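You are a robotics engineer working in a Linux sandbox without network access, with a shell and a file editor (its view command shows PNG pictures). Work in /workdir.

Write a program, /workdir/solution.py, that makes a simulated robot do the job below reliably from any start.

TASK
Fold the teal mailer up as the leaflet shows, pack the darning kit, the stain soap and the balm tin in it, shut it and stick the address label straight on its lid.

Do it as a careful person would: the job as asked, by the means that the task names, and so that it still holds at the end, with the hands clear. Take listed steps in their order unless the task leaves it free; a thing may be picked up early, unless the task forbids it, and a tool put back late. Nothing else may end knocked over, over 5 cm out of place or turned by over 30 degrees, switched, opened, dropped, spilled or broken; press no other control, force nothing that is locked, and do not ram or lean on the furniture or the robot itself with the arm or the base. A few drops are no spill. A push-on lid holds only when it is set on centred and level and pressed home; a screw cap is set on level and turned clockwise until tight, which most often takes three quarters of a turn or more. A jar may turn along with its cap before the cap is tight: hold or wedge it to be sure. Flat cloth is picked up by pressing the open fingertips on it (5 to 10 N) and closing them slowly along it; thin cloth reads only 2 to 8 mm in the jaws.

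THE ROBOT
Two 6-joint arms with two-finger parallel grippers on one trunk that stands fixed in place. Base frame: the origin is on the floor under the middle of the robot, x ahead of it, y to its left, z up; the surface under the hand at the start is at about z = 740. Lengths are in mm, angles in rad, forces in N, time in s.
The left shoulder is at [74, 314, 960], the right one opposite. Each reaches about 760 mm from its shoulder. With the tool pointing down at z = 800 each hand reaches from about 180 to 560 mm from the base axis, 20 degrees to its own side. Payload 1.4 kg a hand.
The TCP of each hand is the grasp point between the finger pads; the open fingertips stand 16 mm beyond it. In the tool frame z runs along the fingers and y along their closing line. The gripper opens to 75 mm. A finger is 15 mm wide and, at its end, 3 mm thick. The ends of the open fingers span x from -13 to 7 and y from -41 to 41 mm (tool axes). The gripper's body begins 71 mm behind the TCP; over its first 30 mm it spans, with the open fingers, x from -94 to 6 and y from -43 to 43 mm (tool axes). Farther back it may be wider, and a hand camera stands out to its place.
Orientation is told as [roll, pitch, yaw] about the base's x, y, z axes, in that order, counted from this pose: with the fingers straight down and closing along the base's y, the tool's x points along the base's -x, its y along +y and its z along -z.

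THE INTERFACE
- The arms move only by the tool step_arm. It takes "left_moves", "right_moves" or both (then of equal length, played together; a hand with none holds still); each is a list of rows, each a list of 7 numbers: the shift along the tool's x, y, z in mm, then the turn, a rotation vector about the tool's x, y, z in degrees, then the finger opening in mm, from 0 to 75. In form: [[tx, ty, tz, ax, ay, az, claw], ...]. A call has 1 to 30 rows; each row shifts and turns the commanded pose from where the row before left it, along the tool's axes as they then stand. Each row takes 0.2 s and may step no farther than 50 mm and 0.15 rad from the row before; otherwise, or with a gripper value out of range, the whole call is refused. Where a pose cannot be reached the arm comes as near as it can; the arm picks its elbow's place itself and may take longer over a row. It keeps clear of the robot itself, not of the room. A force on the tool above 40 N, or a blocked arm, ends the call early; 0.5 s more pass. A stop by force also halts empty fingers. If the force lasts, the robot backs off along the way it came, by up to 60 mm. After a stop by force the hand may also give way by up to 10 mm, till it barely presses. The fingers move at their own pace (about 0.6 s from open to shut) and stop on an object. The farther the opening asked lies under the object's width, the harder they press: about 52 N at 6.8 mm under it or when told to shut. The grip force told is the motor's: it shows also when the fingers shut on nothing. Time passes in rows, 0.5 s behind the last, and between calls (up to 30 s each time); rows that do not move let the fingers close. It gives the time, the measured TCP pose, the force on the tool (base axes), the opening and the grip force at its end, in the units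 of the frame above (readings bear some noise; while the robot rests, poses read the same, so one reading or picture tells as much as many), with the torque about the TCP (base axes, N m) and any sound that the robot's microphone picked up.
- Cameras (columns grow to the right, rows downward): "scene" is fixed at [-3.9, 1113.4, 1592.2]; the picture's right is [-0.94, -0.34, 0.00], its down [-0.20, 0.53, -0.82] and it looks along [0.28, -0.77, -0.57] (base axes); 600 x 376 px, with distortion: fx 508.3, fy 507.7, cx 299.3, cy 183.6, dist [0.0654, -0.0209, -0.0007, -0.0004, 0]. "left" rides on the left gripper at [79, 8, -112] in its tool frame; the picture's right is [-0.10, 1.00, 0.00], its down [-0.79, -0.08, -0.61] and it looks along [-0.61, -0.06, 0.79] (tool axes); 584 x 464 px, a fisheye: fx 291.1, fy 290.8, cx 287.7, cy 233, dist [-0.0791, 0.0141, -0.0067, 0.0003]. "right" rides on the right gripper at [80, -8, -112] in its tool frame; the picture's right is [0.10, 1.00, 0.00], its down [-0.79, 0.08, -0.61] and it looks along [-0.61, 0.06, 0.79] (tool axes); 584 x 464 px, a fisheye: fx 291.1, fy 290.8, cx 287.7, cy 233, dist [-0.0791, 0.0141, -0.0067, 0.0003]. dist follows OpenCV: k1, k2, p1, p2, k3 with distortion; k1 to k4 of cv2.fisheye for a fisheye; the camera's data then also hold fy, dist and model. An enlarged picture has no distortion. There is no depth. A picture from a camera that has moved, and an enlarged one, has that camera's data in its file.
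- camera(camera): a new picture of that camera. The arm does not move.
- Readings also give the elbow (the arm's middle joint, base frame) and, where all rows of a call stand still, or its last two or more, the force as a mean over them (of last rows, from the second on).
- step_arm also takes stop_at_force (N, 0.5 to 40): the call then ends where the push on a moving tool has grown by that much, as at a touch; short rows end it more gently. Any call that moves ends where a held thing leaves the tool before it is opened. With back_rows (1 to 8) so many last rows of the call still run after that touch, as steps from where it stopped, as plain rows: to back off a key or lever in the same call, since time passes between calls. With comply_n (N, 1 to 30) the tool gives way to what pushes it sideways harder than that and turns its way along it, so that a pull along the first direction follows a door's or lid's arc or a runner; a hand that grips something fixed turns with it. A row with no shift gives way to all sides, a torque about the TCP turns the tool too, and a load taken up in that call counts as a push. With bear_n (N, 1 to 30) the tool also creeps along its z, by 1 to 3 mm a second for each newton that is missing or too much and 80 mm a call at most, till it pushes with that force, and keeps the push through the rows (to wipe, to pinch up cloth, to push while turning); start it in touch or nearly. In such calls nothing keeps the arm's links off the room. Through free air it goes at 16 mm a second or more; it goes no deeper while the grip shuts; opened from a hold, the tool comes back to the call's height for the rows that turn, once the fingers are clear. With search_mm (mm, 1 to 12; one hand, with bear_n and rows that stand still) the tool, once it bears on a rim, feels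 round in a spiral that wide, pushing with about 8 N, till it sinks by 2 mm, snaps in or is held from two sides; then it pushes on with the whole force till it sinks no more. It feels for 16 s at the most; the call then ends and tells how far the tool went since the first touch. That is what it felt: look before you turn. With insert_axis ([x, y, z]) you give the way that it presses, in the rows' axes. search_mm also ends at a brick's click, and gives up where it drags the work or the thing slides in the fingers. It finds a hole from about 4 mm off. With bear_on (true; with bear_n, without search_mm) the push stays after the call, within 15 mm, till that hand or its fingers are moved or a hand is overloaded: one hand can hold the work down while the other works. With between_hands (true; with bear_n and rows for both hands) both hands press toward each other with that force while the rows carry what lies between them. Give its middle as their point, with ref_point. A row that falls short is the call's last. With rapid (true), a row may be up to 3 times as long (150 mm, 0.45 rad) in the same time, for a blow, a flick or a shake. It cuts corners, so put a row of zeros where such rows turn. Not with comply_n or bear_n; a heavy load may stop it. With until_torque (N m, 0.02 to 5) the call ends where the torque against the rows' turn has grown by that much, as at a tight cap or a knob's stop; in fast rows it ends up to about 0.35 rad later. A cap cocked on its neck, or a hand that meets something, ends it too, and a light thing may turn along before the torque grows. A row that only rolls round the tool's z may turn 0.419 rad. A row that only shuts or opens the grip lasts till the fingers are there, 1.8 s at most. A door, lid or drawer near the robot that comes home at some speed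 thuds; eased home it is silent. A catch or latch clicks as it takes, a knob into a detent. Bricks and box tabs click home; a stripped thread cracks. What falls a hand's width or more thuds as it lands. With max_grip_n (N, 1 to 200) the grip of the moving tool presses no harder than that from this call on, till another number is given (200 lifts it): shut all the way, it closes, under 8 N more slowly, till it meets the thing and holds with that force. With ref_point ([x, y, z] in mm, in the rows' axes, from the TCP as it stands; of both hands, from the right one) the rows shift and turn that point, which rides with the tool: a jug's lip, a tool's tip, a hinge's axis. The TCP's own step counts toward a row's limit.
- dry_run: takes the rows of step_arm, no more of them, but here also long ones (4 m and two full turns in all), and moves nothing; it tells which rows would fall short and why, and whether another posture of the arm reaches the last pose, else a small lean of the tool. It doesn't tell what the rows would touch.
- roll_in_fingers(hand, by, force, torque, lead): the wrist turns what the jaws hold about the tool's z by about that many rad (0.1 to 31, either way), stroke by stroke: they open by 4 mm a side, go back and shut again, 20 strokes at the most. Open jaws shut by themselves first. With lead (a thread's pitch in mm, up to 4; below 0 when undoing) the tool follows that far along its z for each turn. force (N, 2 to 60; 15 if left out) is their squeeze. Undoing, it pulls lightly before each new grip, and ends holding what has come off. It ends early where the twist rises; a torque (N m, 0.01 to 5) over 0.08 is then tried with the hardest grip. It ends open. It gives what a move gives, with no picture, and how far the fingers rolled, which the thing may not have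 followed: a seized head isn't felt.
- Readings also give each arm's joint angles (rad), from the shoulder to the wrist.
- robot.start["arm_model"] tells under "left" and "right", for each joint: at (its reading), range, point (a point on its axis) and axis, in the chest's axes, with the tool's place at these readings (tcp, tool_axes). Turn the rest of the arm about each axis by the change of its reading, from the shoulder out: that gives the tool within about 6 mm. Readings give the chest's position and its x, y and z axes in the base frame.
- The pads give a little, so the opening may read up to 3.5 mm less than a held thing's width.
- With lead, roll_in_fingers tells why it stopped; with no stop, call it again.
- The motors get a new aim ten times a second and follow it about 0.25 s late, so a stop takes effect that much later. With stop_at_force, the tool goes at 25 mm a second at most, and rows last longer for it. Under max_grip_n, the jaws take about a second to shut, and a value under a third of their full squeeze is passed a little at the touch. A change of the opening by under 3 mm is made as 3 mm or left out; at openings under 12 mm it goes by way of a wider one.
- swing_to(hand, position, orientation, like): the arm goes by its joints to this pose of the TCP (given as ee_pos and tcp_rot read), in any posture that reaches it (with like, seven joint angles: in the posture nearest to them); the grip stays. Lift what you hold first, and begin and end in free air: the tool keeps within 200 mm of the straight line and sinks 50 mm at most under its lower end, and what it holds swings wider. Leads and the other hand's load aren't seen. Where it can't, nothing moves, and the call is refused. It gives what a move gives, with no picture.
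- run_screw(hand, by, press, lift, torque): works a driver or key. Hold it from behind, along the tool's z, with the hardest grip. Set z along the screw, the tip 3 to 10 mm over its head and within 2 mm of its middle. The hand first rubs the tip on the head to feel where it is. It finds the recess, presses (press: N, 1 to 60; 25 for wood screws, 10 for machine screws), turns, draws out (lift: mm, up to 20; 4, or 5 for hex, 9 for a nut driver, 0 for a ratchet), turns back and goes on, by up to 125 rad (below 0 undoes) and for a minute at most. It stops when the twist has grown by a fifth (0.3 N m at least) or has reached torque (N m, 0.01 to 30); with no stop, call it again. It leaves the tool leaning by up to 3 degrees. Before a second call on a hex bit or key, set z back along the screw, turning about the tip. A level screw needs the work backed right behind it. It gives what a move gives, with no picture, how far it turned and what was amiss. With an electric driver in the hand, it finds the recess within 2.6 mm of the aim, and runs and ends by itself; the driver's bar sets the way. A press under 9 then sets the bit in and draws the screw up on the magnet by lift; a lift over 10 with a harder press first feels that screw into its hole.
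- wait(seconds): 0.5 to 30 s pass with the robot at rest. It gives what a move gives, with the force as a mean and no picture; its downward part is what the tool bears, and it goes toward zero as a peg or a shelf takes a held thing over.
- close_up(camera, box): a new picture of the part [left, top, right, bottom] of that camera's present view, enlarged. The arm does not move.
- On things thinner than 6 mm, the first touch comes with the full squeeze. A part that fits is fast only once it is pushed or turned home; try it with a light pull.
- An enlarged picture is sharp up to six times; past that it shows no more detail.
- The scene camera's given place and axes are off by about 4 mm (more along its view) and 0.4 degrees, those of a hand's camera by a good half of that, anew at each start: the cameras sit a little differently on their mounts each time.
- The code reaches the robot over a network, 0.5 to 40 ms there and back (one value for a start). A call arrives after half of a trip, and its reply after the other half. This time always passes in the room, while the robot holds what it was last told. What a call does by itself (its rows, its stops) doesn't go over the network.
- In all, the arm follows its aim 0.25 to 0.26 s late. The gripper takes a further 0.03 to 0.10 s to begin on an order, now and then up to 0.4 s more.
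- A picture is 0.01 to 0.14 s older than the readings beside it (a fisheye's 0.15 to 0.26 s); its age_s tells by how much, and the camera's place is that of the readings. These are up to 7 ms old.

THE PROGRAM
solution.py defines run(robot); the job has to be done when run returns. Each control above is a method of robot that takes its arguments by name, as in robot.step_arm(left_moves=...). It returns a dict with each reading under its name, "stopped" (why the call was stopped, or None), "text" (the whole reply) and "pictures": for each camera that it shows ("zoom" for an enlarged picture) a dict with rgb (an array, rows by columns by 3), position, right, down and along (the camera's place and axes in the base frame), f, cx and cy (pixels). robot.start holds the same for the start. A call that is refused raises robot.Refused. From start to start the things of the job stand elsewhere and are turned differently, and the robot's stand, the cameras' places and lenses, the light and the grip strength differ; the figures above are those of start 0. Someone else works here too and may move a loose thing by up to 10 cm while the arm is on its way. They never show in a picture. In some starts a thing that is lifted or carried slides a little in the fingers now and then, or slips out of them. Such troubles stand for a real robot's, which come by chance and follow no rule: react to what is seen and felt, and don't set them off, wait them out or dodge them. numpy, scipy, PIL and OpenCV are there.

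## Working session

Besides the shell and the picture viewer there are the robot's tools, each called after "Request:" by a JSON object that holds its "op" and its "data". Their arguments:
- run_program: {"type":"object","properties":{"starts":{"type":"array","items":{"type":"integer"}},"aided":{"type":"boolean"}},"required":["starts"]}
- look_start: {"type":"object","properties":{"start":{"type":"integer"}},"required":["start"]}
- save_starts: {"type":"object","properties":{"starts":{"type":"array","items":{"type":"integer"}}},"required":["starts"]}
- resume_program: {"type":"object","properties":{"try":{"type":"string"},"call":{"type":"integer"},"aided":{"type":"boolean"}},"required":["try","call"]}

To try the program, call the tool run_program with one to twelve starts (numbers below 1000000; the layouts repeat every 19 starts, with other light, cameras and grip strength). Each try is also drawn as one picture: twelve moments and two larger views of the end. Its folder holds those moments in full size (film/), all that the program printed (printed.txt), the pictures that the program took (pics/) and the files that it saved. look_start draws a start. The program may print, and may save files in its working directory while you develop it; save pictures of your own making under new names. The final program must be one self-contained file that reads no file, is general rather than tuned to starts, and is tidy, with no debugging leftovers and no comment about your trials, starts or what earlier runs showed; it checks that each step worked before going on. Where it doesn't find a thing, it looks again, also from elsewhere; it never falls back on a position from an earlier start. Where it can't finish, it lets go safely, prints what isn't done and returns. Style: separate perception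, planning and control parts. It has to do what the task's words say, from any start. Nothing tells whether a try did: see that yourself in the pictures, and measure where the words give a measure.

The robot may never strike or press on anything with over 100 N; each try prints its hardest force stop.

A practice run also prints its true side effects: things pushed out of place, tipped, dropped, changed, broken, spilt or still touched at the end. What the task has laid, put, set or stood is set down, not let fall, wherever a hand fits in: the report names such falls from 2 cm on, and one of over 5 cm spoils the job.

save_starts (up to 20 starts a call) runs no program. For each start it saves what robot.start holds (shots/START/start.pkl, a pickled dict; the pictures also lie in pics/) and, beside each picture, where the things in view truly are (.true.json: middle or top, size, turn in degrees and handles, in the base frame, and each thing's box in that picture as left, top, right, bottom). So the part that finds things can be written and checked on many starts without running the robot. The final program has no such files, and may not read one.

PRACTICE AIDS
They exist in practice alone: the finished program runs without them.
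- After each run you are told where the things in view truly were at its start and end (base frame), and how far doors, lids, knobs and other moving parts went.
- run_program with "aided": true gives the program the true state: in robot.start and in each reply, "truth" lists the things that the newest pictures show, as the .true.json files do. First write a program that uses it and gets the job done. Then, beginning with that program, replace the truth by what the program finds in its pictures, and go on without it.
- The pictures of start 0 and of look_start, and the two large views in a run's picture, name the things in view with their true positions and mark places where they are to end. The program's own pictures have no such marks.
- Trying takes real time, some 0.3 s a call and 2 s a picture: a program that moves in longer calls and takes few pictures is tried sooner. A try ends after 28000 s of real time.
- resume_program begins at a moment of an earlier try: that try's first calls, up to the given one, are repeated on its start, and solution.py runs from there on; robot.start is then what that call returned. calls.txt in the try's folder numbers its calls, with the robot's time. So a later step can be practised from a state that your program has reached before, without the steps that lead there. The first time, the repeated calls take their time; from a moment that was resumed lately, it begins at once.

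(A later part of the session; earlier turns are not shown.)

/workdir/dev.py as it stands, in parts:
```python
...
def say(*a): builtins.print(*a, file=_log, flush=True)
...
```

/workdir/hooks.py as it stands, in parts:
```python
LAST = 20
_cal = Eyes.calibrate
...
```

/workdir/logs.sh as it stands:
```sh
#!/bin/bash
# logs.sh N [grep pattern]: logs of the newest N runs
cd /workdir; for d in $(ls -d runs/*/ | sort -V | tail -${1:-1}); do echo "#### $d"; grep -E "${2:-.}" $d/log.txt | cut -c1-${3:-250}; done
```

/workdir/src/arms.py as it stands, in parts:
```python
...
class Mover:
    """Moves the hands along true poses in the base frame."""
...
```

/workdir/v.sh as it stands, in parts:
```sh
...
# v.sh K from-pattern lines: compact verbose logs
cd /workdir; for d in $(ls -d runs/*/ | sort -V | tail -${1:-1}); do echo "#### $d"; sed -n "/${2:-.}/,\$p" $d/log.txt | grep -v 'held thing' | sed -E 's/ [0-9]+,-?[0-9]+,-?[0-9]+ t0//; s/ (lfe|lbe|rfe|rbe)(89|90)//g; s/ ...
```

View /workdir/runs/124_start8/film.png

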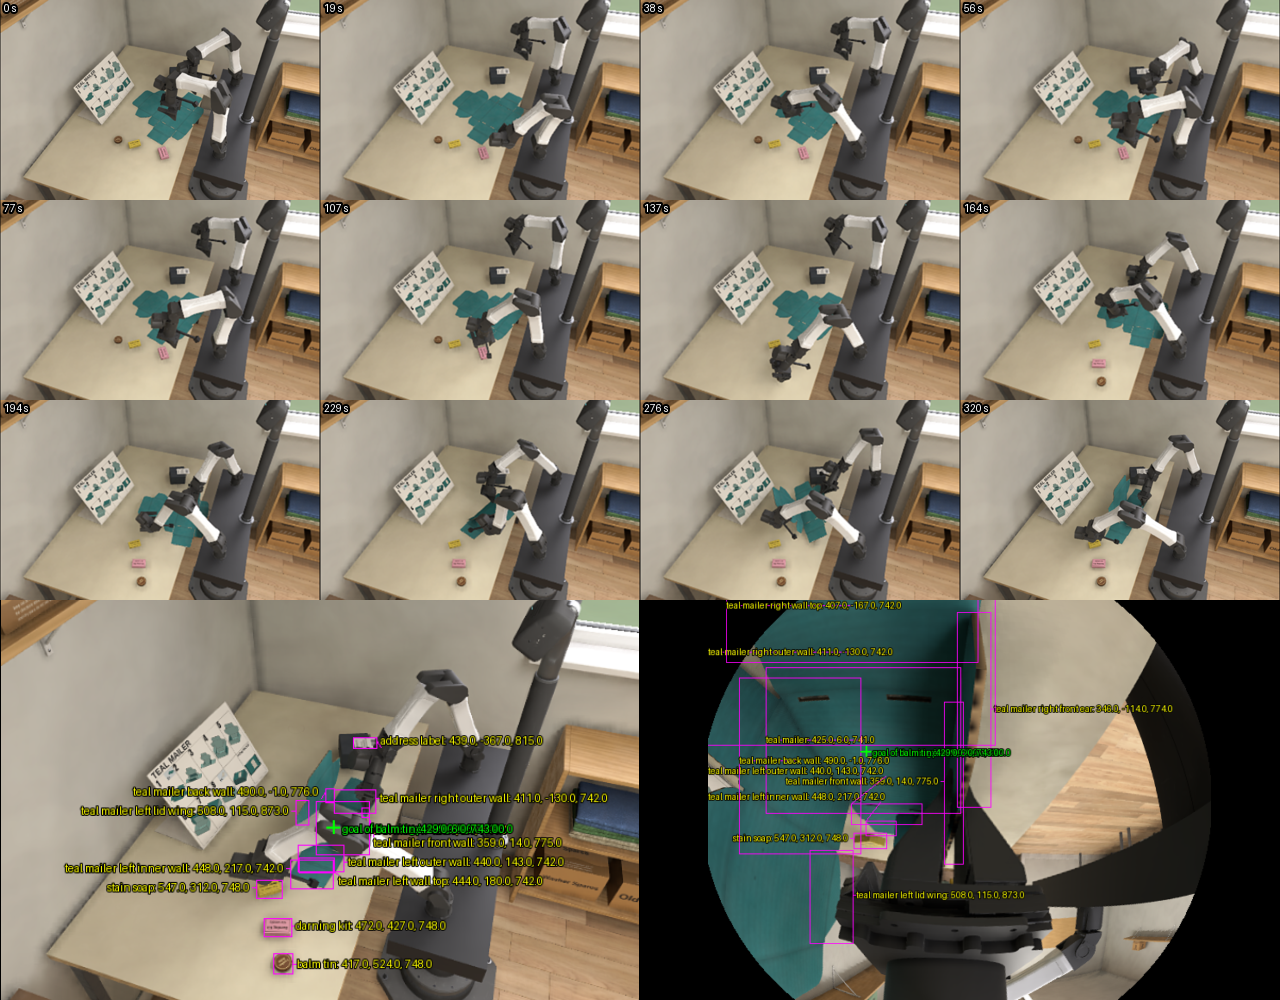

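```bash
cd /workdir; grep -h -i -E "force|stop" runs/124_start12/calls.txt runs/124_start15/calls.txt | grep -v -i "stop_at" | cut -c1-260 | head -20; ./logs.sh 6 'STOP|places' 200 | cut -c1-200 | awk '!/left the tool/' ; cat src/stages.py
```

```text
#### runs/124_start8/
  places scoop 304,8,7 upright 415,5,14 back 425,5,-20 front 399,12,31 left 400,10,-6 right 394,93,6 pack 400,100,-10 tuck 428,88,-10 shut 402,0,0
#### runs/124_start11/
  places scoop 332,10,13 upright 415,5,14 back 425,5,-20 front 400,10,33 left 400,10,-6 right 407,59,8 pack 400,100,-10 tuck 428,88,-10 shut 402,0,0
#### runs/124_start12/
  places scoop 332,10,13 upright 415,5,14 back 425,5,-20 front 400,10,33 left 400,10,-6 right 400,62,8 pack 400,100,-10 tuck 428,88,-10 shut 402,0,0
#### runs/124_start13/
  places scoop 287,14,-5 upright 415,5,14 back 425,5,-20 front 400,15,32 left 400,10,-6 right 400,62,8 pack 400,100,-10 tuck 428,88,-10 shut 402,0,0
#### runs/124_start15/
  places scoop 332,10,13 upright 415,5,14 back 425,5,-20 front 400,15,32 left 400,10,-6 right 400,62,8 pack 400,100,-10 tuck 428,88,-10 shut 402,0,0
#### runs/124_start16/
  places scoop 282,35,4 upright 402,23,13 back 425,5,-20 front 376,6,21 left 400,10,-6 right 409,190,7 pack 400,100,-10 tuck 428,88,-10 shut 402,0,0
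import numpy as np
from geom import *
from mailer import *
from body import *
from plans import *
from room import *

WALLS_UP = {'front': 88, 'back': 88, 'left back ear': -35, 'right back ear': -35}


def side_done(hand):
    return {f'{hand} {part}': 90 for part in ('front ear', 'back ear', 'outer', 'top', 'inner')}


BOX_UP = WALLS_UP | side_done('left') | side_done('right')


def postures_for(arm, ways):
    """The postures along ways, the motors' aims for them and the widest opening; None where one of them is too far."""
    ways = [w for w in ways if w.T is not None]
    postures = [arm.posture(w.T) for w in ways]
    if any(q is None for q in postures):
        return None
    aims = [q + arm.lead(q, w.push) if w.push is not None and w.push.any() else q for q, w in zip(postures, ways)]
    return np.array(postures), np.array(aims), max(w.opening or 0 for w in ways)


def outline_balls(mailer):
    points = [apply(T, np.linspace(outline, np.roll(outline, -1, 0), 4)[:-1].reshape(-1, 3))
              for T, (_, _, _, outline) in zip(mailer.poses(), PANELS.values())]
    points = np.vstack(points)
    return np.c_[points, np.full(len(points), 4.0)][None]


class Stage:
    """A part of the job, as far as it matters for where the mailer has to lie.

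    Each scene names the folds and the ways of one hand or both; two hands have equally many ways, or one has only one.
    Where room is short, the part may have another form that takes its place.
    """

    def __init__(self, nominal, *scenes, otherwise=None):
        self.nominal, self.otherwise = vec(*nominal), otherwise
        self.scenes = [(Mailer(np.eye(4), folds), ways) for folds, ways in scenes]
        self.shapes = [(outline_balls(mailer), mailer.blocks()[2:5]) for mailer, _ in self.scenes]

    def outline(self, T, index=0):
        balls = self.shapes[index][0]
        return np.concatenate([apply(T, balls[..., :3]), balls[..., 3:]], -1)

    def balls(self, arms, T):
        """All that the arms and the mailer take up."""
        found = [self.outline(T, i) for i in range(len(self.scenes))]
        for hand, local in (part for _, ways in self.scenes for part in ways.items()):
            if postures := postures_for(arms[hand], placed(T, hand, local)):
                found.append(arm_balls(arms[hand], *postures[::2]))
        return np.vstack([balls.reshape(-1, 4) for balls in found])

    def room(self, arms, T, blocks, floor=-np.inf):
        """The least room (mm) that is left anywhere with the mailer at T; gives up early under floor."""
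        least = np.inf
        for index, (_, ways) in enumerate(self.scenes):
            least = min(least, clear_of_blocks(self.outline(T, index), blocks)[0] - 6)
            lid, others = [(T @ B, half) for B, half in self.shapes[index][1]], None
            for hand, local in ways.items():
                arm, postures = arms[hand], postures_for(arms[hand], placed(T, hand, local))
                if postures is None:
                    return -300.0
                q, aims, opening = postures
                balls = arm_balls(arm, q, opening)
                least = min(least, clear_of_robot(arm, aims, opening).min(), clear_of_blocks(balls, blocks).min() - 4,
                            clear_of_blocks(balls[:, HAND_BALLS:], lid).min() + 4)
                if others is not None:
                    least = min(least, clear_of_balls(balls, others).min() - 20)
                others = taken_up(arm, *postures) if len(q) == 1 else balls
            if least < floor:
                break
        return least if least > 10 or not self.otherwise else max(least, self.otherwise.room(arms, T, blocks, floor))

    def place(self, arms, blocks, start, allowed=None):
        """The pose near the nominal one that leaves enough room, also on the way there from start."""
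        here = vec(*start[:2, 3], heading(start))
        room_here = clear_of_blocks(self.outline(start), blocks)[0]

        def merit(p, best=-np.inf):
            T = lying(*p)
            cost = 0.04 * np.linalg.norm((p - self.nominal) * (1, 1, 3))
            if allowed is not None and not allowed(T):
                return -np.inf
            swept = np.concatenate([self.outline(lying(*(here + s * (p - here)))) for s in (0.2, 0.4, 0.6, 0.8)])
            on_the_way = clear_of_blocks(swept, blocks).min() + max(0, 14 - room_here)
            return min(self.room(arms, T, blocks, best + cost), on_the_way, 14) - cost

        random = np.random.default_rng(0)
        best = max((merit(p), i, p) for i, p in enumerate((self.nominal, here)))
        for k in range(0 if best[0] > 13 else 260):
            centre, width = (self.nominal, 1.0) if k < 90 else (best[2], 0.5 - 0.0017 * k)
            p = centre + random.normal(size=3) * (50, 60, 16) * width
            best = max(best, (merit(p, best[0]), k + 2, p))
        return lying(*best[2])


def flat(*groups):
    return [way for group in groups for way in group]


def scoop_scenes(pin):
    raising = [raise_lid_way(a) for a in (10, 35, 65, 80)] + [lid_way(82, 8)]
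    return ({}, {'right': backstop_ways()[3:4], 'left': scoop_ways()}), ({}, {'right': pin_base_ways(pin)[3:], 'left': raising})


def side_scenes(hand, hold, folds):
    """The scenes in which a hand folds the ears and rolls the wall on its side, while the other one holds."""
    other = OTHER[hand]
    ears = flat(*ear_ways('front')[:2], *ear_ways('back')[:2])[::2]
    wall = flat(under_flap_ways(hand), *raise_flap_ways(), roll_ways()[::2], [wall_way(15, 20), wall_way(92), wall_top_way(70, 20)])
    return [(folds, {other: [hold], hand: ears}), (folds, {other: [hold], hand: wall}),
            (folds, {other: [Way(tipped_for(hand) @ hold.T)]})]


def tipped_for(hand):
    """How the holding hand tips the mailer to lift this hand's flap, in the holding hand's mirrored frame."""
    return pose((8, 0, 46)) if hand == 'left' else hinge((0, 104.5, 0), EX, -12)


def holding(way, force):
    return Way(way.T, way.opening, (0, 0, -force))


def make_stages():
    wing_in, wing_twist, wing_out = wing_twist_ways()
    wing = flat(wing_in, wing_twist[1::2], wing_out[-1:], wing_fold_ways()[0][:1], wing_fold_ways()[1][1::2])
    knee = knee_ways(44, 42)
    packing = [Way(spot @ item_way(leans[0], z).T, 56) for spot, leans in PACKING.values() for z in (0, 80)]
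    return {
        'drag': Stage((0, 0, 0), ({}, {hand: drag_ways()[::2] for hand in SIDE})),
        'scoop': Stage((332, 10, 13), *scoop_scenes(0), otherwise=Stage((332, 10, 13), *scoop_scenes(21))),
        'upright': Stage((415, 5, 14),
                         ({'back': 62}, {'left': [Way(pose((8, 0, 0)) @ lid_way(62, 4).T), lid_way(106, 8)]})),
        'back': Stage((425, 5, -20),
                      ({'back': 141, 'lid': 7}, {'left': [lid_way(141, 7), lid_way(154, 1)],
                                                 'right': [press_back_way(138, 50), press_back_way(154, force=30)]})),
        'front': Stage((400, 10, 33),
                       ({'back': 88}, {'left': [lid_way(74, tilt=26)] * 2 + [lid_way(84, tilt=7), lid_way(88)],
                                       'right': [Way(rocked(26) @ front_way(0, 24, back=back).T, 75) for back in (70, 0)]
                                       + [Way(rocked(7) @ front_way(65).T), front_way(88)]}),
                       (WALLS_UP, {'right': [front_way(88)], 'left': wing_back_ways()[2::3]})),
        'left': Stage((400, 10, -6), *side_scenes('left', holding(front_way(FRONT_HELD), 14), WALLS_UP)),
        'right': Stage((400, 62, 8), *side_scenes('right', holding(wall_hold_way(), 14), WALLS_UP | side_done('left'))),
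        'pack': Stage((400, 100, -10), (BOX_UP, {'left': packing + [wall_hold_way(), wall_hold_way(100)]})),
        'tuck': Stage((428, 88, -10), (BOX_UP, {'left': [holding(wall_hold_way(), 22)], 'right': flat(*tuck_twist_ways())})),
        'shut': Stage((402, 0, 0),
                      (BOX_UP | {'tuck': 45}, {'left': [holding(wall_hold_way(), 18)], 'right': wing}),
                      (BOX_UP | {'tuck': 45}, {'right': [wing_way(3, 178, 0)], 'left': wing}),
                      (BOX_UP | {'tuck': 45, 'lid': 44}, {'right': [wing_way(44, 178, 0)], 'left': flat(*knee[:2])}),
                      (BOX_UP | {'tuck': 114, 'lid': 44}, {'left': knee[2][:1], 'right': wing_release_ways(44)[2:]}),
                      (BOX_UP | {'tuck': 100, 'lid': 70}, {'left': knee[2][1:] + lid_down_ways()[2:3] + [press_lid_way(90)]})),
    }


STAGES = make_stages()


def can_drag(start, goal):
    """The fingertips in the back corners can only pull the blank toward its front."""
    corners = [(64, 160, 0), (64, -160, 0)]
    pull = (apply(start, corners) - apply(goal, corners)) @ unit(start[:3, 0] + goal[:3, 0])
    return np.allclose(start, goal, atol=0.01) or pull.min() > -3 and pull.max() > 5


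def room_for(arms, hand, ways, blocks):
    """The least room (mm) that one hand has along ways, with the other one far off."""
    arm, postures = arms[hand], postures_for(arms[hand], ways)
    if postures is None:
        return -300.0
    q, aims, opening = postures
    return min(clear_of_robot(arm, aims, opening).min(), clear_of_blocks(arm_balls(arm, q, opening), blocks).min() + 2)


def best_drag(arms, hand, start, goal, blocks):
    """The room that a hand has to drag the blank, and its ways for that."""
    options = [(min(room_for(arms, hand, placed(start, hand, ways[:4]) + placed(goal, hand, ways[4:]), blocks), 10), ways)
               for ways in map(drag_ways, (30, 55, 80))]
    return max(options, key=lambda option: option[0])


def best_grip(arms, name, T, leans, blocks):
    """The lean and yaw of the left hand that suit an item at T best, or None."""
    turns = range(0, 360, 15) if name == 'balm tin' else (0, 180, 14, -14, 166, 194)
    best = 0, None
    for rank, lean in enumerate(leans):
        for yaw in turns:
            ways = placed(T, 'left', [item_way(lean, z, ITEMS[name][1] + 22, yaw) for z in (0, 65)])
            room = room_for(arms, 'left', ways, blocks)
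            merit = min(room, 20) + 20 - 2 * rank - (0 if name == 'balm tin' else abs(wrap(yaw, 180)) / 2)
            if room > 0 and merit > best[0]:
                best = merit, (lean, yaw)
    return best[1]


def best_label_grip(arms, room):
    """The right hand's grip on the label that leaves most room, both at the feeder and over the lid."""
    def merit(grip):
        pick = room_for(arms, 'right', placed(room.label, 'left', flat(*pick_label_ways(grip))), [TABLE_TOP])
        lay = room_for(arms, 'right', placed(room.mailer.T @ LABEL_ON_LID, 'left', flat(*lay_label_ways(grip))), room.fixed())
        return min(pick, lay, 20) - abs(grip[0] - 47) / 10 - abs(grip[1] + 10) / 10
    grip = max(((pitch, turn, side) for pitch in (47, 55, 62) for turn in range(-30, 60, 10) for side in (-1, 1)), key=merit)
    if merit(grip) < -12:
        raise Trouble('the label is out of reach')
    return grip


def place_for_scoop(arms, blocks, start):
    def allowed(goal):
        return (np.allclose(start, goal, atol=0.01)
                or can_drag(start, goal) and all(best_drag(arms, hand, start, goal, blocks)[0] > 6 for hand in SIDE))
    stage = STAGES['scoop']
    goal = stage.place(arms, blocks, start, allowed)
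    return goal if stage.room(arms, goal, blocks) > min(stage.room(arms, start, blocks) + 8, 10) else start


def plan_places(arms, room):
    """The mailer's pose for each stage, and balls round all that the work takes up."""
    T, places = room.mailer.T, {}
    busy = [STAGES['drag'].balls(arms, T)]
    for name, stage in STAGES.items():
        if name != 'drag':
            goal = place_for_scoop(arms, room.fixed(), T) if name == 'scoop' else stage.place(arms, room.fixed(), T)
            busy += [stage.balls(arms, goal)] + [stage.outline(blend(T, goal, s))[0] for s in (0, 0.25, 0.5, 0.75)]
            places[name] = T = goal
    return places, np.vstack(busy)


def parking_spot(arms, room, name, lean, busy):
    """A spot on the bare table for an item that is held with this lean."""
    foot, best = arms['left'].chain.point[0], (-np.inf, None)
    busy, blocks = busy[busy[:, 2] - busy[:, 3] < TABLE + 60][None], room.fixed() + room.loose(name)
    for distance in range(280, 560, 30):
        for yaw in range(-12, 60, 5):
            T = lying(*(foot + distance * vec(cosd(yaw), sind(yaw), 0))[:2], yaw)
            footprint = apply(T, np.vstack([rectangle((size, size)) for size in (40, 100)]))
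            if footprint[:, 0].min() < room.near or not is_bare(room.table, footprint):
                continue
            ways = placed(T, 'left', [item_way(a, 0, 75) for a in (lean, PACKING[name][1][0])])
            merit = min(clear_of_blocks(busy, [item_block(name, T)])[0] - 10, room_for(arms, 'left', ways, blocks),
                        clear_of_blocks(np.r_[T[:3, 3], 45][None, None], blocks)[0], 25)
            best = max(best, (merit - abs(distance - 420) / 40, T), key=lambda option: option[0])
    if best[1] is None:
        raise Trouble(f'there is no free spot for the {name}')
    return best[1]
```

```bash
cd /workdir; grep -h STOP runs/124_start12/log.txt runs/124_start15/log.txt | cut -c1-330; head -5 runs/124_start12/calls.txt; grep -n -i -E " N\b" runs/124_start12/calls.txt | head; grep -v -E "^  fit|^  item" runs/124_start12/log.txt | cut -c1-160 | head -60
```

```text
   STOP call 228 stopped in row 1 (right hand): the held thing left the tool; the commanded pose is now the measured one [] _move:42<pinch:1946<_pinch:30<roll_wall:2263<_run_code:88<_run_module_
   STOP call 320 stopped in row 9 (right hand): the held thing left the tool; the commanded pose is now the measured one [] _move:42<follow:1933<twist:2504<crease_tuck:2516<_run_code:88<_run_mod
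   STOP call 366 stopped in row 5 (left hand): the held thing left the tool; the commanded pose is now the measured one [] _move:42<shut_lid:2566<_run_code:88<_run_module_as_main:203
   STOP call 221 stopped in row 1 (right hand): the held thing left the tool; the commanded pose is now the measured one [] _move:42<pinch:1946<_pinch:30<roll_wall:2263<_run_code:88<_run_module_
   STOP call 317 stopped in row 7 (right hand): the held thing left the tool; the commanded pose is now the measured one [] _move:42<follow:1933<twist:2504<crease_tuck:2516<_run_code:88<_run_mod
   STOP call 363 stopped in row 5 (left hand): the held thing left the tool; the commanded pose is now the measured one [] _move:42<shut_lid:2566<_run_code:88<_run_module_as_main:203
1 1.4 s step_arm
2 3.4 s step_arm
3 8.8 s step_arm
4 8.9 s camera
5 11.5 s step_arm
== 0 survey call 0 t=0 TRUE 419,-77,21 t0 
calib 21 worst [0.7 0.7 1. ] gauge [-2.6  2.6  0.5] -1
far 112 label [ 1.5  3.1 -0.5] 0 | [0.9 0.4 0. ] -0 | [ 1.5 -0.   0. ] -22 | [-0.8 -0.3  0. ] 0
== 1 make_room call 53 t=87 TRUE 416,-76,20 t0 
  places scoop 332,10,13 upright 415,5,14 back 425,5,-20 front 400,10,33 left 400,10,-6 right 400,62,8 pack 400,100,-10 tuck 428,88,-10 shut 402,0,0
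== 2 drag_blank call 73 t=123 TRUE 416,-76,20 t0 
   weak c84 v1 sup 0.07 [2.  7.1 0.4]
== 3 grip_lid call 92 t=154 TRUE 342,-22,11 t0 
   weak c105 v1 sup 0.92 [1.1 0.9 0.3]
== 4 crease_back_wall call 113 t=195 TRUE 342,-37,12 t1 B79 L10 lw3
   weak c117 v1 sup 0.93 [0.7 1.5 0.2]
== 5 raise_front_wall call 130 t=245 TRUE 407,7,32 t0 B104 lbe-44 lw2
  pinch right 3.0 True
== 6 fold_ears('left',) call 143 t=281 TRUE 408,11,-6 t0 F89 B90 rbe-34
  edge left front ear 93 89.6
  edge left back ear 93 91.5
== 7 raise_flap('left',) call 158 t=327 TRUE 410,8,-7 t0 F88 lfe90 lbe92 lw-9
== 8 roll_wall('left',) call 167 t=345 TRUE 409,4,-8 t0 F88 B91 lw-9 rbe-34
== 9 lock_wall('left',) call 171 t=358 TRUE 408,2,-8 t0 F88 lfe90 lbe90 lw-9 lo90 lt71 li110
    heard: click, click _move:42<lock_wall:2278<_run_code:88<_run_module_as_main:203
== 10 change_hands call 184 t=384 TRUE 408,2,-8 t0 F88 lfe90 lbe90 lw-9 lo90 lt93 li86
  pinch left 8.7 True
== 11 fold_ears('right',) call 194 t=402 TRUE 404,50,7 t2 F88 B91 lfe90 lbe90 lw-9 lo90 lt94 li87
  edge right front ear 107 None
  edge right back ear 111 None
== 12 raise_flap('right',) call 209 t=447 TRUE 404,52,7 t2 F88 lfe90 lbe90 lw-9 lo90 lt94 li87
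   weak c219 v1 sup 0.92 [0.4 1.2 0.3]
== 13 roll_wall('right',) call 220 t=468 TRUE 403,57,8 t1 F88 B91 lfe90 lbe90 lw-9 lo90 lt94 li86
  pinch right 16.8 False
   STOP call 228 stopped in row 1 (right hand): the held thing left the tool; the commanded pose is now the measured one [] _move:42<pinch:1946<_pinch:30<roll_w
  pinch right 8.5 True
== 14 lock_wall('right',) call 229 t=490 TRUE 403,58,8 t0 lfe90 lbe90 lo90 lt94 li86 rfe90 rbe90 ro90 rt72 ri108
    heard: click, click _move:42<lock_wall:2278<_run_code:88<_run_module_as_main:203
== 15 pack call 242 t=515 TRUE 403,58,7 t0 lfe90 lbe90 lo90 lt95 li86 rfe90 ro90 rt91 ri88
== 16 crease_tuck call 307 t=654 TRUE 396,96,-11 t0 F89 lw-9 lt94 rfe90 ro90 rt91 ri88
  pinch left 8.7 True
   STOP call 320 stopped in row 9 (right hand): the held thing left the tool; the commanded pose is now the measured one [] _move:42<follow:1933<twist:2504<crea
== 17 fold_wings call 328 t=696 TRUE 405,7,-1 t0 F90 B89 lfe90 lbe90 lw-9 lo90 lt94 li86 ri88
   weak c330 v1 sup 0.78 [0.6 0.7 0.4]
== 18 shut_lid call 358 t=772 TRUE 399,15,-1 t0 B90 T39 lw103 lt93 rbe90 rw172 ro90 rt91 ri88
   STOP call 366 stopped in row 5 (left hand): the held thing left the tool; the commanded pose is now the measured one [] _move:42<shut_lid:2566<_run_code:88<_
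   weak c378 v1 sup 0.73 [0.4 0.5 0.3]
== 19 stick_label call 387 t=831 TRUE 400,27,-3 t0 F89 B91 L91 T88 lfe90 lw102 lt93 li87 rw130 rt91
  label c398 onlid misfit 0.5 (array([ 5.5, -4.8,  0.1]), array([ 0.3, -1.9,  0.3])) eye [-56.  44. 363.] true in box [ -2.  -2. 132.] 1.0 47
== 20 smooth_label call 406 t=873 TRUE 400,27,-3 t0 B91 L91 lbe90 lw102 lt93 rbe90 rw130 ro90 rt91 ri88
   weak c421 v1 sup 0.75 [0.4 0.3 0.3]
   weak c423 v2 sup 0.73 [0.4 0.3 0.2]
  label c425 onlid misfit 0.7 (array([-3.7,  0.7, -1. ]), array([ 0. ,  0. , -1.4])) eye [-118.  164.  347.] true in box [-3.  3. 70.] 0.0 3
== END call 426 t=910 cpu 38 TRUE 400,27,-3 t0 lfe90 lbe90 lw102 lo90 lt93 li87 rfe90 ro90 rt91
```

```bash
cd /workdir; cat src/closing.py src/labelling.py src/packing.py src/survey.py src/room.py
```

```text
import numpy as np
from folding import *


class Closer(Folder):
    """Folds the lid's flaps and shuts the box."""

    def against(self, holder, ways, share, axes=(1, 1, 0)):
        """The holding hand's answer to the pushes of the working hand's ways."""
        return [Way(push=self.mover[holder].push - share * way.push * axes) for way in ways]

    def on_lid(self, hand, ways):
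        """Ways in the base frame, from ways that are laid out for an upright lid."""
        lean = panel_pose('lid', {'back': 90, 'lid': self.fold('lid')}) @ inv(panel_pose('lid', {'back': 90}))
        return placed(self.room.mailer.T @ lean, hand, ways)

    def inspect_lid(self, hand, loose, near):
        if hand == 'right':
            self.inspect_held(hand, {'lid': 6} | loose, near, (30, 0, 100))
        else:
            self.inspect(hand, {'lid': 6} | loose, near, target=(30, 0, 100))

    def twist(self, hand, name, ways, rest_angle):
        """Breaks a flap's crease by turning the jaws about it, which leaves the lid nearly unloaded."""
        ways_in, twist, ways_out = ways
        self.inspect_lid(hand, {name: 4}, ways_in[0])
        for attempt in range(3):
            self.travel(hand, self.on_lid(hand, ways_in[0]).T, ways_in[0].opening)
            self.mover.go(hand, self.on_lid(hand, ways_in[1:]), rest=1)
            self.follow(hand, twist, rest=2)
            self.mover.wait(1)
            self.follow(hand, ways_out)
            self.expect({name: rest_angle})
            self.inspect_lid(hand, {name: 20}, ways_out[-1])
            if self.fold(name) > 30:
                return
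        raise Trouble(f'the {name} cannot be creased')

    def crease_tuck(self):
        self.hold_wall()
        self.carry('left', 'tuck', 22)
        self.twist('right', 'tuck', tuck_twist_ways(), 45)
        self.rest('right')
        self.carry('left', 'shut', 18)

    def fold_wing(self, hand):
        """Creases a wing and lays it on the lid, where the jaws then hold both."""
        holder, name = OTHER[hand], f'{hand} wing'
        self.twist(hand, name, wing_twist_ways(), 48)
        for attempt in range(3):
            near, fold = wing_fold_ways(min(self.fold(name), 65))
            self.reach(hand, near, rest=1)
            fold = self.at(hand, fold)
            self.mover.move({hand: fold, holder: self.against(holder, fold, 0.7)}, speed=60, rest=3)
            if 4 < self.mover[hand].width < 16:
                self.expect({name: 172, 'lid': 3})
                return
            self.follow(hand, wing_release_ways(3), speed=70)
            self.inspect_lid(hand, {name: 30}, near[0])
        raise Trouble(f'the {name} cannot be folded')

    def fold_wings(self):
        self.fold_wing('right')
        self.follow('left', [Way(push=NO_PUSH), Way(opening=40), wall_hold_way(90)])
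        self.mover.go('right', Way(push=(0, 0, -4)))
        self.fold_wing('left')
        self.mover.wait(8)
        self.follow('left', wing_release_ways(3), speed=70)
        self.expect({'left wing': 100})

    def tighten_knee(self):
        """Narrows the grip across tuck flap and lid till the flap is folded far enough to pass the front wall."""
        for attempt in range(3):
            self.expect({'tuck': 110, 'left wing': 102, 'right wing': 104})
            self.inspect('right', {'lid': 8, 'tuck': 12}, target=(0, 0, 100), slopes=(20, 65))
            if self.fold('tuck') > 107:
                return
            narrower = np.clip(0.7 * (113 - self.fold('tuck')), 4, 9)
            self.mover.go('left', Way(opening=self.mover['left'].opening - narrower), rest=3)

    def shut_lid(self):
        """The right hand lowers the lid halfway; the left one folds the tuck flap under, leads it in and presses."""
        self.rest('left')
        self.follow('right', [lower_lid_way(3, 0, 7)] + [lower_lid_way(a, 2, 7) for a in (15, 30, 46)], turn=20, rest=2)
        self.expect({'lid': 44})
        self.inspect('left', {'lid': 6, 'tuck': 8}, knee_ways(44, 42)[0][0], target=(0, 0, 100))
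        lid = self.fold('lid')
        near, fold, lower = knee_ways(lid, min(self.fold('tuck'), 52))
        self.reach('left', near, rest=1)
        fold = self.at('left', fold)
        self.mover.move({'left': fold, 'right': self.against('right', fold, 0.8, 1)}, speed=50, rest=2)
        self.mover.move({'left': self.at('left', lower[0]), 'right': Way(push=(0, 0, -2))}, speed=50, rest=3)
        self.follow('right', wing_release_ways(lid), speed=70)
        self.tighten_knee()
        self.follow('left', lower[1:], speed=40, turn=20, rest=1)
        self.follow('left', lid_down_ways(), speed=50, turn=25, rest=1)
        self.expect({'lid': 90, 'tuck': 90, 'left wing': 90, 'right wing': 90})
        self.rest('right')
        self.press_lid()

    def press_lid(self):
        self.inspect('left', {'lid': 15}, press_lid_way(90, under=40))
        if self.fold('lid') < 70:
            raise Trouble('the tuck flap has not gone into the box')
        self.reach('left', [press_lid_way(90, under=under) for under in (45, 12, -3)], speed=60, rest=1)
        for force in (9, 14, 20):
            self.mover.press('left', force, rest=3)
            if apply(self.mover['left'].pose, (0, 0, TIP))[2] < self.room.mailer.T[2, 3] + LID_TOP + 3:
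                break
        self.mover.wait(10)
        self.follow('left', [Way(push=NO_PUSH), press_lid_way(90, under=60)])
        self.expect({'lid': 90})
import numpy as np
from survey import *


class Labeller(Surveyor):
    """Takes the address label off its feeder with the right hand and sticks it on the lid."""

    def find_label(self):
        room = self.room
        T, misfit = fit_solid([self.view_from('right', room.label[:3, 3], (240, 360), (55, 90))], 'label', room.label)
        room.place_label(T if misfit < 3 else self.search('right', 'label'))

    def pick_label(self):
        """Pinches the end of the label that juts out and peels it off; gives the grip."""
        for attempt in range(4):
            self.find_label()
            grip = best_label_grip(self.mover.arms, self.room)
            near, pinch, lift = (placed(self.room.label, 'left', ways) for ways in pick_label_ways(grip))
            self.travel('right', near[0].T, near[0].opening, rest=2)
            T, misfit = fit_solid([self.eyes.take('right')], 'label', self.room.label, partly=True)
            if misfit < 4 and gap(T, self.room.label)[0] < 10 or attempt == 3:
                break
        self.mover.go('right', near[1:], speed=60, rest=2)
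        self.mover.go('right', pinch, speed=15, rest=4)
        self.mover.go('right', lift, speed=50)
        return grip

    def lid_frame(self):
        return self.room.mailer.T @ LABEL_ON_LID

    def label_in_hand(self, grip):
        """How far the label is shifted and turned from its proper place in the jaws; None where it is not there."""
        views, seen = [], False
        for attempt in range(3):
            self.travel('right', self.lid_frame() @ show_label_way(grip).T, rest=2, margin=15)
            expected = self.mover['right'].pose @ held_label(grip)
            views.append(self.view_from('left', apply(self.lid_frame(), (0, 0, 55)), (210, 320), (74, 90),
                                        shun=[view.pose[:3, 3] for view in views], size=12))
            fit = fit_mailer(views[-1:], self.room.mailer, LYING, {})
            if fit.support < 0.5:
                self.inspect('left')
                continue
            self.accept(fit, LYING)
            T, misfit = fit_on_lid(views[-1], self.lid_frame(), hanging_label(LABEL_BITE), expected, (5, 10, 2, 1, 3, 10))
            seen |= T is not None
            if misfit < 1.2 + 0.4 * attempt:
                error = inv(expected) @ T
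                return pose((*error[:2, 3], 0), rot(EZ, heading(error)))
        return np.eye(4) if seen else None

    def stick_label(self):
        for attempt in range(3):
            self.rest('left')
            grip = self.pick_label()
            error = self.label_in_hand(grip)
            if error is not None:
                break
        else:
            raise Trouble('the label cannot be picked up')
        self.room.label = None
        lid = self.lid_frame()
        arc, away = (placed(lid, 'left', ways) for ways in lay_label_ways(grip))
        correction = held_label(grip) @ inv(error) @ inv(held_label(grip))
        arc, away = ([Way(way.T @ correction, way.opening) for way in ways] for ways in (arc, away))
        self.travel('left', lid @ shifted(hold_label_way(60).T, (20, 40, 0)), 0)
        self.mover.go('right', arc[0], speed=80)
        self.mover.go('right', arc[1:], speed=40, rest=2)
        self.mover.go('left', placed(lid, 'left', [hold_label_way(30), hold_label_way(3), hold_label_way(0, 4)]), speed=60, rest=2)
        self.mover.go('right', away[0], rest=2)
        self.mover.go('right', away[1:], speed=40)
        self.mover.go('left', placed(lid, 'left', [hold_label_way(0), hold_label_way(40)]), speed=60)
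        self.rest('right')

    def smooth_label(self):
        """Presses the label on all over, and looks how it lies."""
        lid = self.lid_frame()
        self.travel('left', lid @ smooth_label_way(30, 0, 45).T, 0)
        for x, y in ((30, -15), (30, 15), (0, 15), (0, -15), (-30, -15), (-30, 15)):
            self.mover.go('left', placed(lid, 'left', [smooth_label_way(x, y, 22), smooth_label_way(x, y, 0, 6)]), speed=60, rest=3)
            self.mover.go('left', placed(lid, 'left', [smooth_label_way(x, y, 0), smooth_label_way(x, y, 22)]), speed=60)
        view = self.inspect('left', slopes=(60, 88)).views[-1]
        lid = self.lid_frame()
        T, misfit = fit_on_lid(view, lid, corners_of('label'), lid, (30, 30, 2, 0, 0, 30))
        self.rest('left')
        if misfit > 4 or abs(heading(inv(lid) @ T)) > 8:
            raise Trouble('the label does not lie straight on the lid')
import numpy as np
from survey import *
from folding import *

ANY_LEAN = (20, 0, 35, 48, -15)


class Packer(Surveyor, Folder):
    """Handles the three items, with the left hand."""

    def obstacles(self, name):
        flat = self.fold('back') < 20
        return self.room.fixed() + self.room.loose(name) + ([] if flat else self.room.mailer.blocks())

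    def grip_for(self, name, leans):
        return best_grip(self.mover.arms, name, self.room.items[name], leans, self.obstacles(name))

    def look_at_item(self, name, view=None):
        """Updates an item's pose from the given view, else from above it, else by a search; gives how far off it was."""
        before = self.room.items[name]
        T, misfit = (None, np.inf) if view is None else fit_solid([view], name, before)
        if misfit > 3:
            T, misfit = fit_solid([self.view_from('left', before[:3, 3], (260, 360), (50, 90))], name, before)
        T = T if misfit < 4 else self.search('left', name)
        turn = 0 if name == 'balm tin' else wrap(heading(T) - heading(before), 180)
        self.room.items[name] = pose(T[:3, 3], rot(EZ, heading(before) + turn))
        return np.hypot(*gap(before, self.room.items[name]))

    def holds(self, name):
        return -7 < self.mover['left'].width - ITEMS[name][1] < 5

    def take(self, name, leans):
        """Picks an item up; gives the hand's lean, or None where none of the leans will do."""
        wide = ITEMS[name][1] + 22
        for attempt in range(6):
            grip = self.grip_for(name, leans)
            if grip is None:
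                return None
            lean, yaw = grip
            self.travel('left', self.room.items[name] @ item_way(lean, 65, yaw=yaw).T, wide, rest=2)
            above = self.mover['left'].aim
            if self.look_at_item(name, self.eyes.take('left')) > 12 or self.mover['left'].aim is not above:
                continue
            down = placed(self.room.items[name], 'left', [item_way(lean, z, yaw=yaw) for z in (30, 0)])
            self.mover.go('left', down, speed=80, rest=1)
            self.mover.go('left', Way(opening=0), rest=6, max_grip_n=14)
            self.mover.go('left', [down[0], above], speed=80, rest=1)
            if self.holds(name):
                del self.room.items[name]
                return lean
            self.mover.go('left', [down[1], Way(opening=wide), above], speed=80)
        raise Trouble(f'the {name} cannot be picked up')

    def still_holds(self, name):
        """Where the item has slipped out of the jaws, finds it again."""
        if self.holds(name):
            return True
        self.mover.go('left', Way(opening=60))
        self.room.items[name] = self.search('left', name)
        return False

    def put(self, name, lean, T, height):
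        """Sets the held item down at T from above, and lifts the jaws off it; tells whether it got there."""
        self.mover.go('left', T @ item_way(lean, height).T, rest=1)
        if not self.still_holds(name):
            return False
        self.mover.go('left', placed(T, 'left', [item_way(lean, 20), item_way(lean, -2)]), speed=60, rest=2)
        self.mover.go('left', Way(opening=ITEMS[name][1] + 9), rest=2)
        self.mover.go('left', placed(T, 'left', [item_way(lean, 24), item_way(lean, height)]), speed=60)
        self.room.items[name] = levelled(T)
        return True

    def rake(self, name):
        """Draws an item that lies too far off nearer."""
        T, arms = self.room.items[name], self.mover.arms
        out = (T[:3, 3] - arms['left'].chain.point[0]) * (1, 1, 0)
        options = []
        for turn, size in ((0, ITEMS[name][0]), (90, ITEMS[name][1]), (180, ITEMS[name][0]), (270, ITEMS[name][1])):
            frame = T @ pose(R=rot(EZ, turn))
            if frame[:3, 0] @ unit(out) > 0.5:
                options += [placed(frame, 'left', rake_ways(size / 2, lean)) for lean in (36, 44, 52)]
        blocks = self.room.fixed()
        ways = max(options, key=lambda ways: min(room_for(arms, 'left', ways, blocks), 12))
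        if np.linalg.norm(out) < 400 or room_for(arms, 'left', ways, blocks) < 0:
            raise Trouble(f'the {name} is out of reach')
        self.travel('left', ways[0].T, ways[0].opening)
        self.mover.go('left', ways[1:], speed=60)
        self.room.items[name] = shifted(T, ways[2].T[:3, 3] - ways[1].T[:3, 3])
        self.look_at_item(name)

    def park(self, name, busy):
        """Lays an item on a free spot, clear of the busy balls, from where it is easy to pack."""
        for attempt in range(5):
            lean = self.take(name, ANY_LEAN)
            if lean is None:
                self.rake(name)
                continue
            spot = parking_spot(self.mover.arms, self.room, name, lean, busy)
            self.travel('left', spot @ item_way(lean, 50).T, margin=20)
            if self.put(name, lean, spot, 50):
                return
        raise Trouble(f'the {name} cannot be moved aside')

    def make_room(self):
        """Plans where the mailer lies for each stage, and moves the items that would be in the way or hard to pack."""
        self.places, busy = plan_places(self.mover.arms, self.room)
        for name in sorted(ITEMS, key=lambda name: self.grip_for(name, ANY_LEAN) is None):
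            if self.room.distance(name, busy) < 12 or self.grip_for(name, PACKING[name][1]) is None:
                self.park(name, busy)
        self.mover.go('left', Way(), max_grip_n=200)

    def in_box(self, name):
        """Where an item lies in the box; None while it is outside."""
        place = apply(inv(self.room.mailer.T), self.room.items[name][:3, 3])
        return place if (np.abs(place[:2]) < (62, 94)).all() else None

    def look_into_box(self):
        """Finds the box anew, and the items that should be in it."""
        packed, before = [name for name in self.room.items if self.in_box(name) is not None], self.room.mailer.T
        views = self.inspect('left', {'lid': 4}, slopes=(70, 88)).views
        for name in packed:
            expected = self.room.mailer.T @ inv(before) @ self.room.items[name]
            T, misfit = fit_solid(views, name, expected, 70, partly=True)
            self.room.items[name] = T if misfit < 8 else self.search('left', name)

    def shove_aside(self, name):
        """Pushes a packed item toward its wall, as far as the lid's wing allows."""
        width = ITEMS[name][1]
        for attempt in range(2):
            place = self.in_box(name)
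            if place is None or not 10 < abs(place[1]) < CLEAR_OF_WINGS - width / 2 - 5:
                return
            ways = shove_ways(*place[:2], width)
            self.reach('left', ways[:2])
            self.follow('left', ways[2:4], speed=40, rest=2)
            self.follow('left', ways[4:], speed=80)
            self.room.items[name] = self.room.mailer.T @ pose((0, np.sign(place[1]) * (CLEAR_OF_WINGS - width / 2), CARD))
            self.look_into_box()

    def place_in_box(self, name):
        """Where to set an item down; the tin goes in the middle between the other two."""
        spot = PACKING[name][0]
        if name == 'balm tin' and all(self.in_box(other) is not None for other in list(PACKING)[:2]):
            edges = [y - np.sign(y) * ITEMS[other][1] / 2 for other in list(PACKING)[:2] for y in [self.in_box(other)[1]]]
            spot = shifted(spot, (0, np.clip(np.mean(edges), -14, 8) - spot[1, 3], 0))
        return spot

    def pack_item(self, name):
        for attempt in range(6):
            if self.in_box(name) is not None:
                return
            lean = self.take(name, PACKING[name][1])
            if lean is None:
                self.park(name, STAGES['pack'].balls(self.mover.arms, self.room.mailer.T))
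                continue
            spot = self.place_in_box(name)
            self.approach({'left': Way(shifted(spot @ item_way(lean, 100).T, (-10, 90, 0)))}, {'lid': 4}, margin=20)
            if self.put(name, lean, self.room.mailer.T @ spot, 90):
                self.look_into_box()
        raise Trouble(f'the {name} cannot be packed')

    def pack(self):
        self.rest('right')
        self.carry('left', 'pack', 2)
        self.follow('left', [Way(push=NO_PUSH), Way(opening=40)])
        self.follow('left', wall_hold_way(105))
        self.look_into_box()
        for name in PACKING:
            self.pack_item(name)
            if name != 'balm tin':
                self.shove_aside(name)
        self.room.items.clear()
        self.mover.go('left', Way(), max_grip_n=200)
import numpy as np
from worker import *


class Surveyor(Worker):
    """Finds the things on the table, and how the hands and cameras truly stand."""

    def find_blank(self):
        views = self.eyes.first_views()
        for attempt in range(3):
            T = rough_blank(views)
            if T is not None:
                return T
            for hand, s in SIDE.items():
                lifted = shifted(self.mover[hand].aim, (0, 0, 20))
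                self.mover.go(hand, [lifted, pose((300, s * (330 - 140 * attempt), lifted[2, 3]), DOWN)], rest=2)
            views = [self.eyes.take(name) for name in ('scene', *SIDE)]
        raise Trouble('the flat mailer is not to be seen')

    def sight_blank(self, view, sightings):
        spread = (25, 25, 15, 3, 3, 4) if view.name in SIDE else (20, 20, 8, 1, 1, 3)
        fit = fit_mailer([view], self.room.mailer, spread, {})
        if fit.support > 0.8 and fit.hits.sum() > 90:
            sightings.append(Sighting(view, fit))

    def calibrate(self):
        """Looks at the flat blank from many sides; gives the views that agree with each other."""
        room, eyes = self.room, self.eyes
        for attempt in range(3):
            sightings = []
            for hand in SIDE:
                self.rest(OTHER[hand])
                self.mover.go(hand, Way(opening=0))
                middle = apply(room.mailer.T, (60, 0, 0))
                points = vantage_points(self.router(hand), middle, (270, 420), (35, 90), 900, attempt)
                for q in most_varied([q for q, _ in points], 10):
                    self.travel(hand, q, rest=2)
                    self.sight_blank(eyes.take(hand), sightings)
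            self.rest('right')
            view = eyes.close_up(apply(room.mailer.T, (90, 0, 0)), 330)
            if view is not None:
                self.sight_blank(view, sightings)
            blank, misfits = eyes.calibrate(sightings, room.mailer.T)
            room.mailer = Mailer(blank)
            good = [s.view for s, m in zip(sightings, misfits) if m < 2.5]
            if all(sum(v.name == hand for v in good) >= 7 for hand in SIDE):
                return good
        raise Trouble('the cameras cannot be matched with the arms')

    def search(self, hand, name, views=()):
        """Finds an item or the label: in the given views, or else in new ones from all over that side of the table."""
        for spot in [None] * bool(views) + [(430, 350), (300, 480), (580, 400), (420, 560), (400, 100), (400, -150)]:
            if spot is not None:
                views = [self.view_from(hand, vec(spot[0], SIDE[hand] * spot[1], TABLE), (330, 420), (55, 90))]
            T = rough_label(views) if name == 'label' else rough_item(views, name)
            if T is not None:
                T, misfit = fit_solid([self.view_from(hand, T[:3, 3], (240, 360), (55, 90))], name, T, 60)
                if misfit < 4:
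                    return T
        raise Trouble(f'the {name} is not to be seen')

    def survey(self):
        room = self.room
        room.mailer = Mailer(self.find_blank())
        room.far = apply(room.mailer.T, (316, 0, 0))[0] + 30
        views = self.calibrate()
        self.eyes.learn_table(views, room.mailer.T)
        room.table = bare_table(views)
        room.near, room.far = room.mailer.T[0, 3] - 120, leaflet_foot(room.table, room.mailer.T)
        room.place_label(self.search('right', 'label', views))
        for name in ITEMS:
            room.items[name] = self.search('left', name, views)
import numpy as np
from geom import *
from mailer import *
from body import *
from things import *


def item_block(name, T):
    return T @ pose((0, 0, ITEMS[name][2] / 2)), np.array(ITEMS[name]) / 2


class Room:
    """What is known of the things on the table."""

    def __init__(self):
        self.mailer = self.label = self.feeder = None
        self.items = {}
        self.table = self.near = self.far = None

    def place_label(self, T):
        self.label, self.feeder = T, T @ pose((FEEDER_BEHIND_LABEL, 0, -FEEDER[2]))

    def fixed(self):
        """Blocks round what must not be touched. Until the feeder is found, it may be anywhere."""
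        leaflet = [(pose((self.far, 0, TABLE), rot(EY, 30)) @ pose((100, 0, 130)), vec(100, 900, 170))]
        if self.feeder is None:
            return leaflet + [(lying(500, 0, 0, 50), vec(500, 900, 50))]
        return leaflet + [(self.feeder @ pose((0, 0, FEEDER[2] / 2)), np.array(FEEDER) / 2 + 1)] + (
            [] if self.label is None else [(self.label, np.array(LABEL) / 2 + 1)])

    def loose(self, but=None):
        return [item_block(name, T) for name, T in self.items.items() if name != but]

    def distance(self, name, balls):
        return clear_of_blocks(balls[None], [item_block(name, self.items[name])])[0]

    def blocks(self):
        return self.fixed() + self.loose() + self.mailer.blocks()


def looking(eye, target, side):
    """The tool's pose that puts its camera at eye, on the given side, with the target clear of the fingers."""
    R = tool_axes(target - eye, side) @ rot(EY, 15)
    return pose(eye - R @ vec(79, 0, -112), R)


def vantage_points(router, target, distances, slopes, count=260, seed=0, size=45.0):
    """Free postures from which the hand's camera sees a target of that size past the other arm: (motor angles, eye)."""
    random, found = np.random.default_rng(seed), []
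    for _ in range(count):
        slope, around = random.uniform(*slopes), random.uniform(60, 300)
        eye = target + random.uniform(*distances) * vec(cosd(slope) * cosd(around), cosd(slope) * sind(around), sind(slope))
        turn = random.uniform(70, 290)
        q = router.arm.posture(looking(eye, target, vec(cosd(turn), sind(turn), 0.3)))
        if q is not None and router.arm.chain.margin(q) > 0.2:
            line = np.c_[np.linspace(eye, target, 8)[:-2], np.linspace(10, size, 6)]
            if clear_of_balls(line[None], router.others)[0] > 0:
                found.append((q, eye))
    if not found:
        return []
    room = router.clearance(np.array([q for q, _ in found]))
    return [(q, eye) for (q, eye), r in zip(found, room) if r > 30]


def most_varied(postures, count):
    """Postures that differ as much as can be, in an order that keeps the ways short."""
    weights, chosen = vec(1.5, 1, 1, 1.5, 1.5, 1), [postures[0]]
    while len(chosen) < min(count, len(postures)):
        chosen.append(max(postures, key=lambda q: min(np.linalg.norm((q - c) * weights) for c in chosen)))
    ordered = [chosen.pop(0)]
    while chosen:
        ordered.append(chosen.pop(int(np.argmin([np.linalg.norm(q - ordered[-1]) for q in chosen]))))
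    return ordered
```

```bash
cd /workdir; ./logs.sh 6 'STOP|pinch' 400 | sed -E 's/; the commanded pose is now the measured one//; s/<_run_code.*//' | cut -c1-170; ls runs/124_start12/ | head -30; sed -n 222,232p runs/124_start12/calls.txt; cat runs/124_start12/printed.txt | head
```

```text
#### runs/124_start8/
   STOP call 131 stopped in row 5 (right hand): the held thing left the tool [] _move:42<pinch:1946<_pinch:30<raise_front_wall:2173
  pinch right 3.2 True
   STOP call 135 stopped in row 3 (left hand): the held thing left the tool [] _move:42<raise_front_wall:2185
#### runs/124_start11/
   STOP call 119 stopped in row 5 (right hand): the held thing left the tool [] _move:42<pinch:1946<_pinch:30<raise_front_wall:2173
  pinch right 3.1 True
  pinch left 8.8 True
  pinch left 8.5 True
   STOP call 307 stopped in row 9 (right hand): the held thing left the tool [] _move:42<follow:1933<twist:2504<crease_tuck:2516
   STOP call 352 stopped in row 6 (left hand): the held thing left the tool [] _move:42<follow:1933<shut_lid:2567
#### runs/124_start12/
  pinch right 3.0 True
  pinch left 8.7 True
  pinch right 16.8 False
   STOP call 228 stopped in row 1 (right hand): the held thing left the tool [] _move:42<pinch:1946<_pinch:30<roll_wall:2263
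  pinch right 8.5 True
  pinch left 8.7 True
   STOP call 320 stopped in row 9 (right hand): the held thing left the tool [] _move:42<follow:1933<twist:2504<crease_tuck:2516
   STOP call 366 stopped in row 5 (left hand): the held thing left the tool [] _move:42<shut_lid:2566
#### runs/124_start13/
  pinch right 2.8 True
   STOP call 141 stopped in row 11 (left hand): the held thing left the tool [] _move:42<raise_front_wall:2184
    heard: click, click _move:42<pinch:1946<_pinch:30<roll_wall:2263
  pinch left 8.7 True
  pinch left 8.7 True
  pinch right 8.4 True
  pinch left 8.7 True
   STOP call 374 stopped in row 3 (left hand): the held thing left the tool [] _move:42<tighten_knee:2553<shut_lid:2568
   STOP call 381 stopped in row 6 (left hand): the held thing left the tool [] _move:42<follow:1933<shut_lid:2569
#### runs/124_start15/
  pinch right 4.8 True
  pinch left 8.7 True
   STOP call 221 stopped in row 1 (right hand): the held thing left the tool [] _move:42<pinch:1946<_pinch:30<roll_wall:2263
  pinch right 8.4 True
  pinch left 8.7 True
   STOP call 317 stopped in row 7 (right hand): the held thing left the tool [] _move:42<follow:1933<twist:2504<crease_tuck:2516
   STOP call 363 stopped in row 5 (left hand): the held thing left the tool [] _move:42<shut_lid:2566
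#### runs/124_start16/
  pinch right 3.0 True
  pinch left 8.9 True
  pinch left 8.6 True
   STOP call 310 stopped in row 15 (right hand): the held thing left the tool [] _move:42<follow:1933<twist:2504<crease_tuck:2516
   STOP call 356 stopped in row 4 (left hand): the held thing left the tool [] _move:42<shut_lid:2566
calls.txt
film
film.png
lid398.pkl
lid425.pkl
log.txt
look075.pkl
look084.pkl
look093.pkl
look105.pkl
look107.pkl
look117.pkl
look119.pkl
look133.pkl
look145.pkl
look152.pkl
look159.pkl
look168.pkl
look186.pkl
look196.pkl
look203.pkl
look210.pkl
look219.pkl
look221.pkl
look249.pkl
look262.pkl
look268.pkl
look281.pkl
look287.pkl
look293.pkl
222 470.0 s step_arm
223 475.5 s step_arm
224 477.3 s step_arm
225 478.6 s step_arm
226 480.3 s step_arm
227 482.8 s step_arm
228 484.2 s step_arm
229 485.7 s step_arm
230 490.2 s wait
231 492.0 s step_arm
232 495.3 s step_arm
```

```bash
cd /workdir; sed -i 's/^LAST = 20/LAST = 13/' hooks.py; cat > /tmp/x.py <<'E'
_tk = Mover.take
def _take(s, r):
    say('    c%d' % SPY.calls, r.get('stopped'), 'F', r['right_wrist_force'], r['left_wrist_force'], 'w', r['right_gripper_width'], r['right_grasp_force'])
    if r.get('stopped'): say(r['text'][:600])
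    return _tk(s, r)
Mover.take = _take
E
echo roll_wall > verbose.txt
```

```text
(no output)
```

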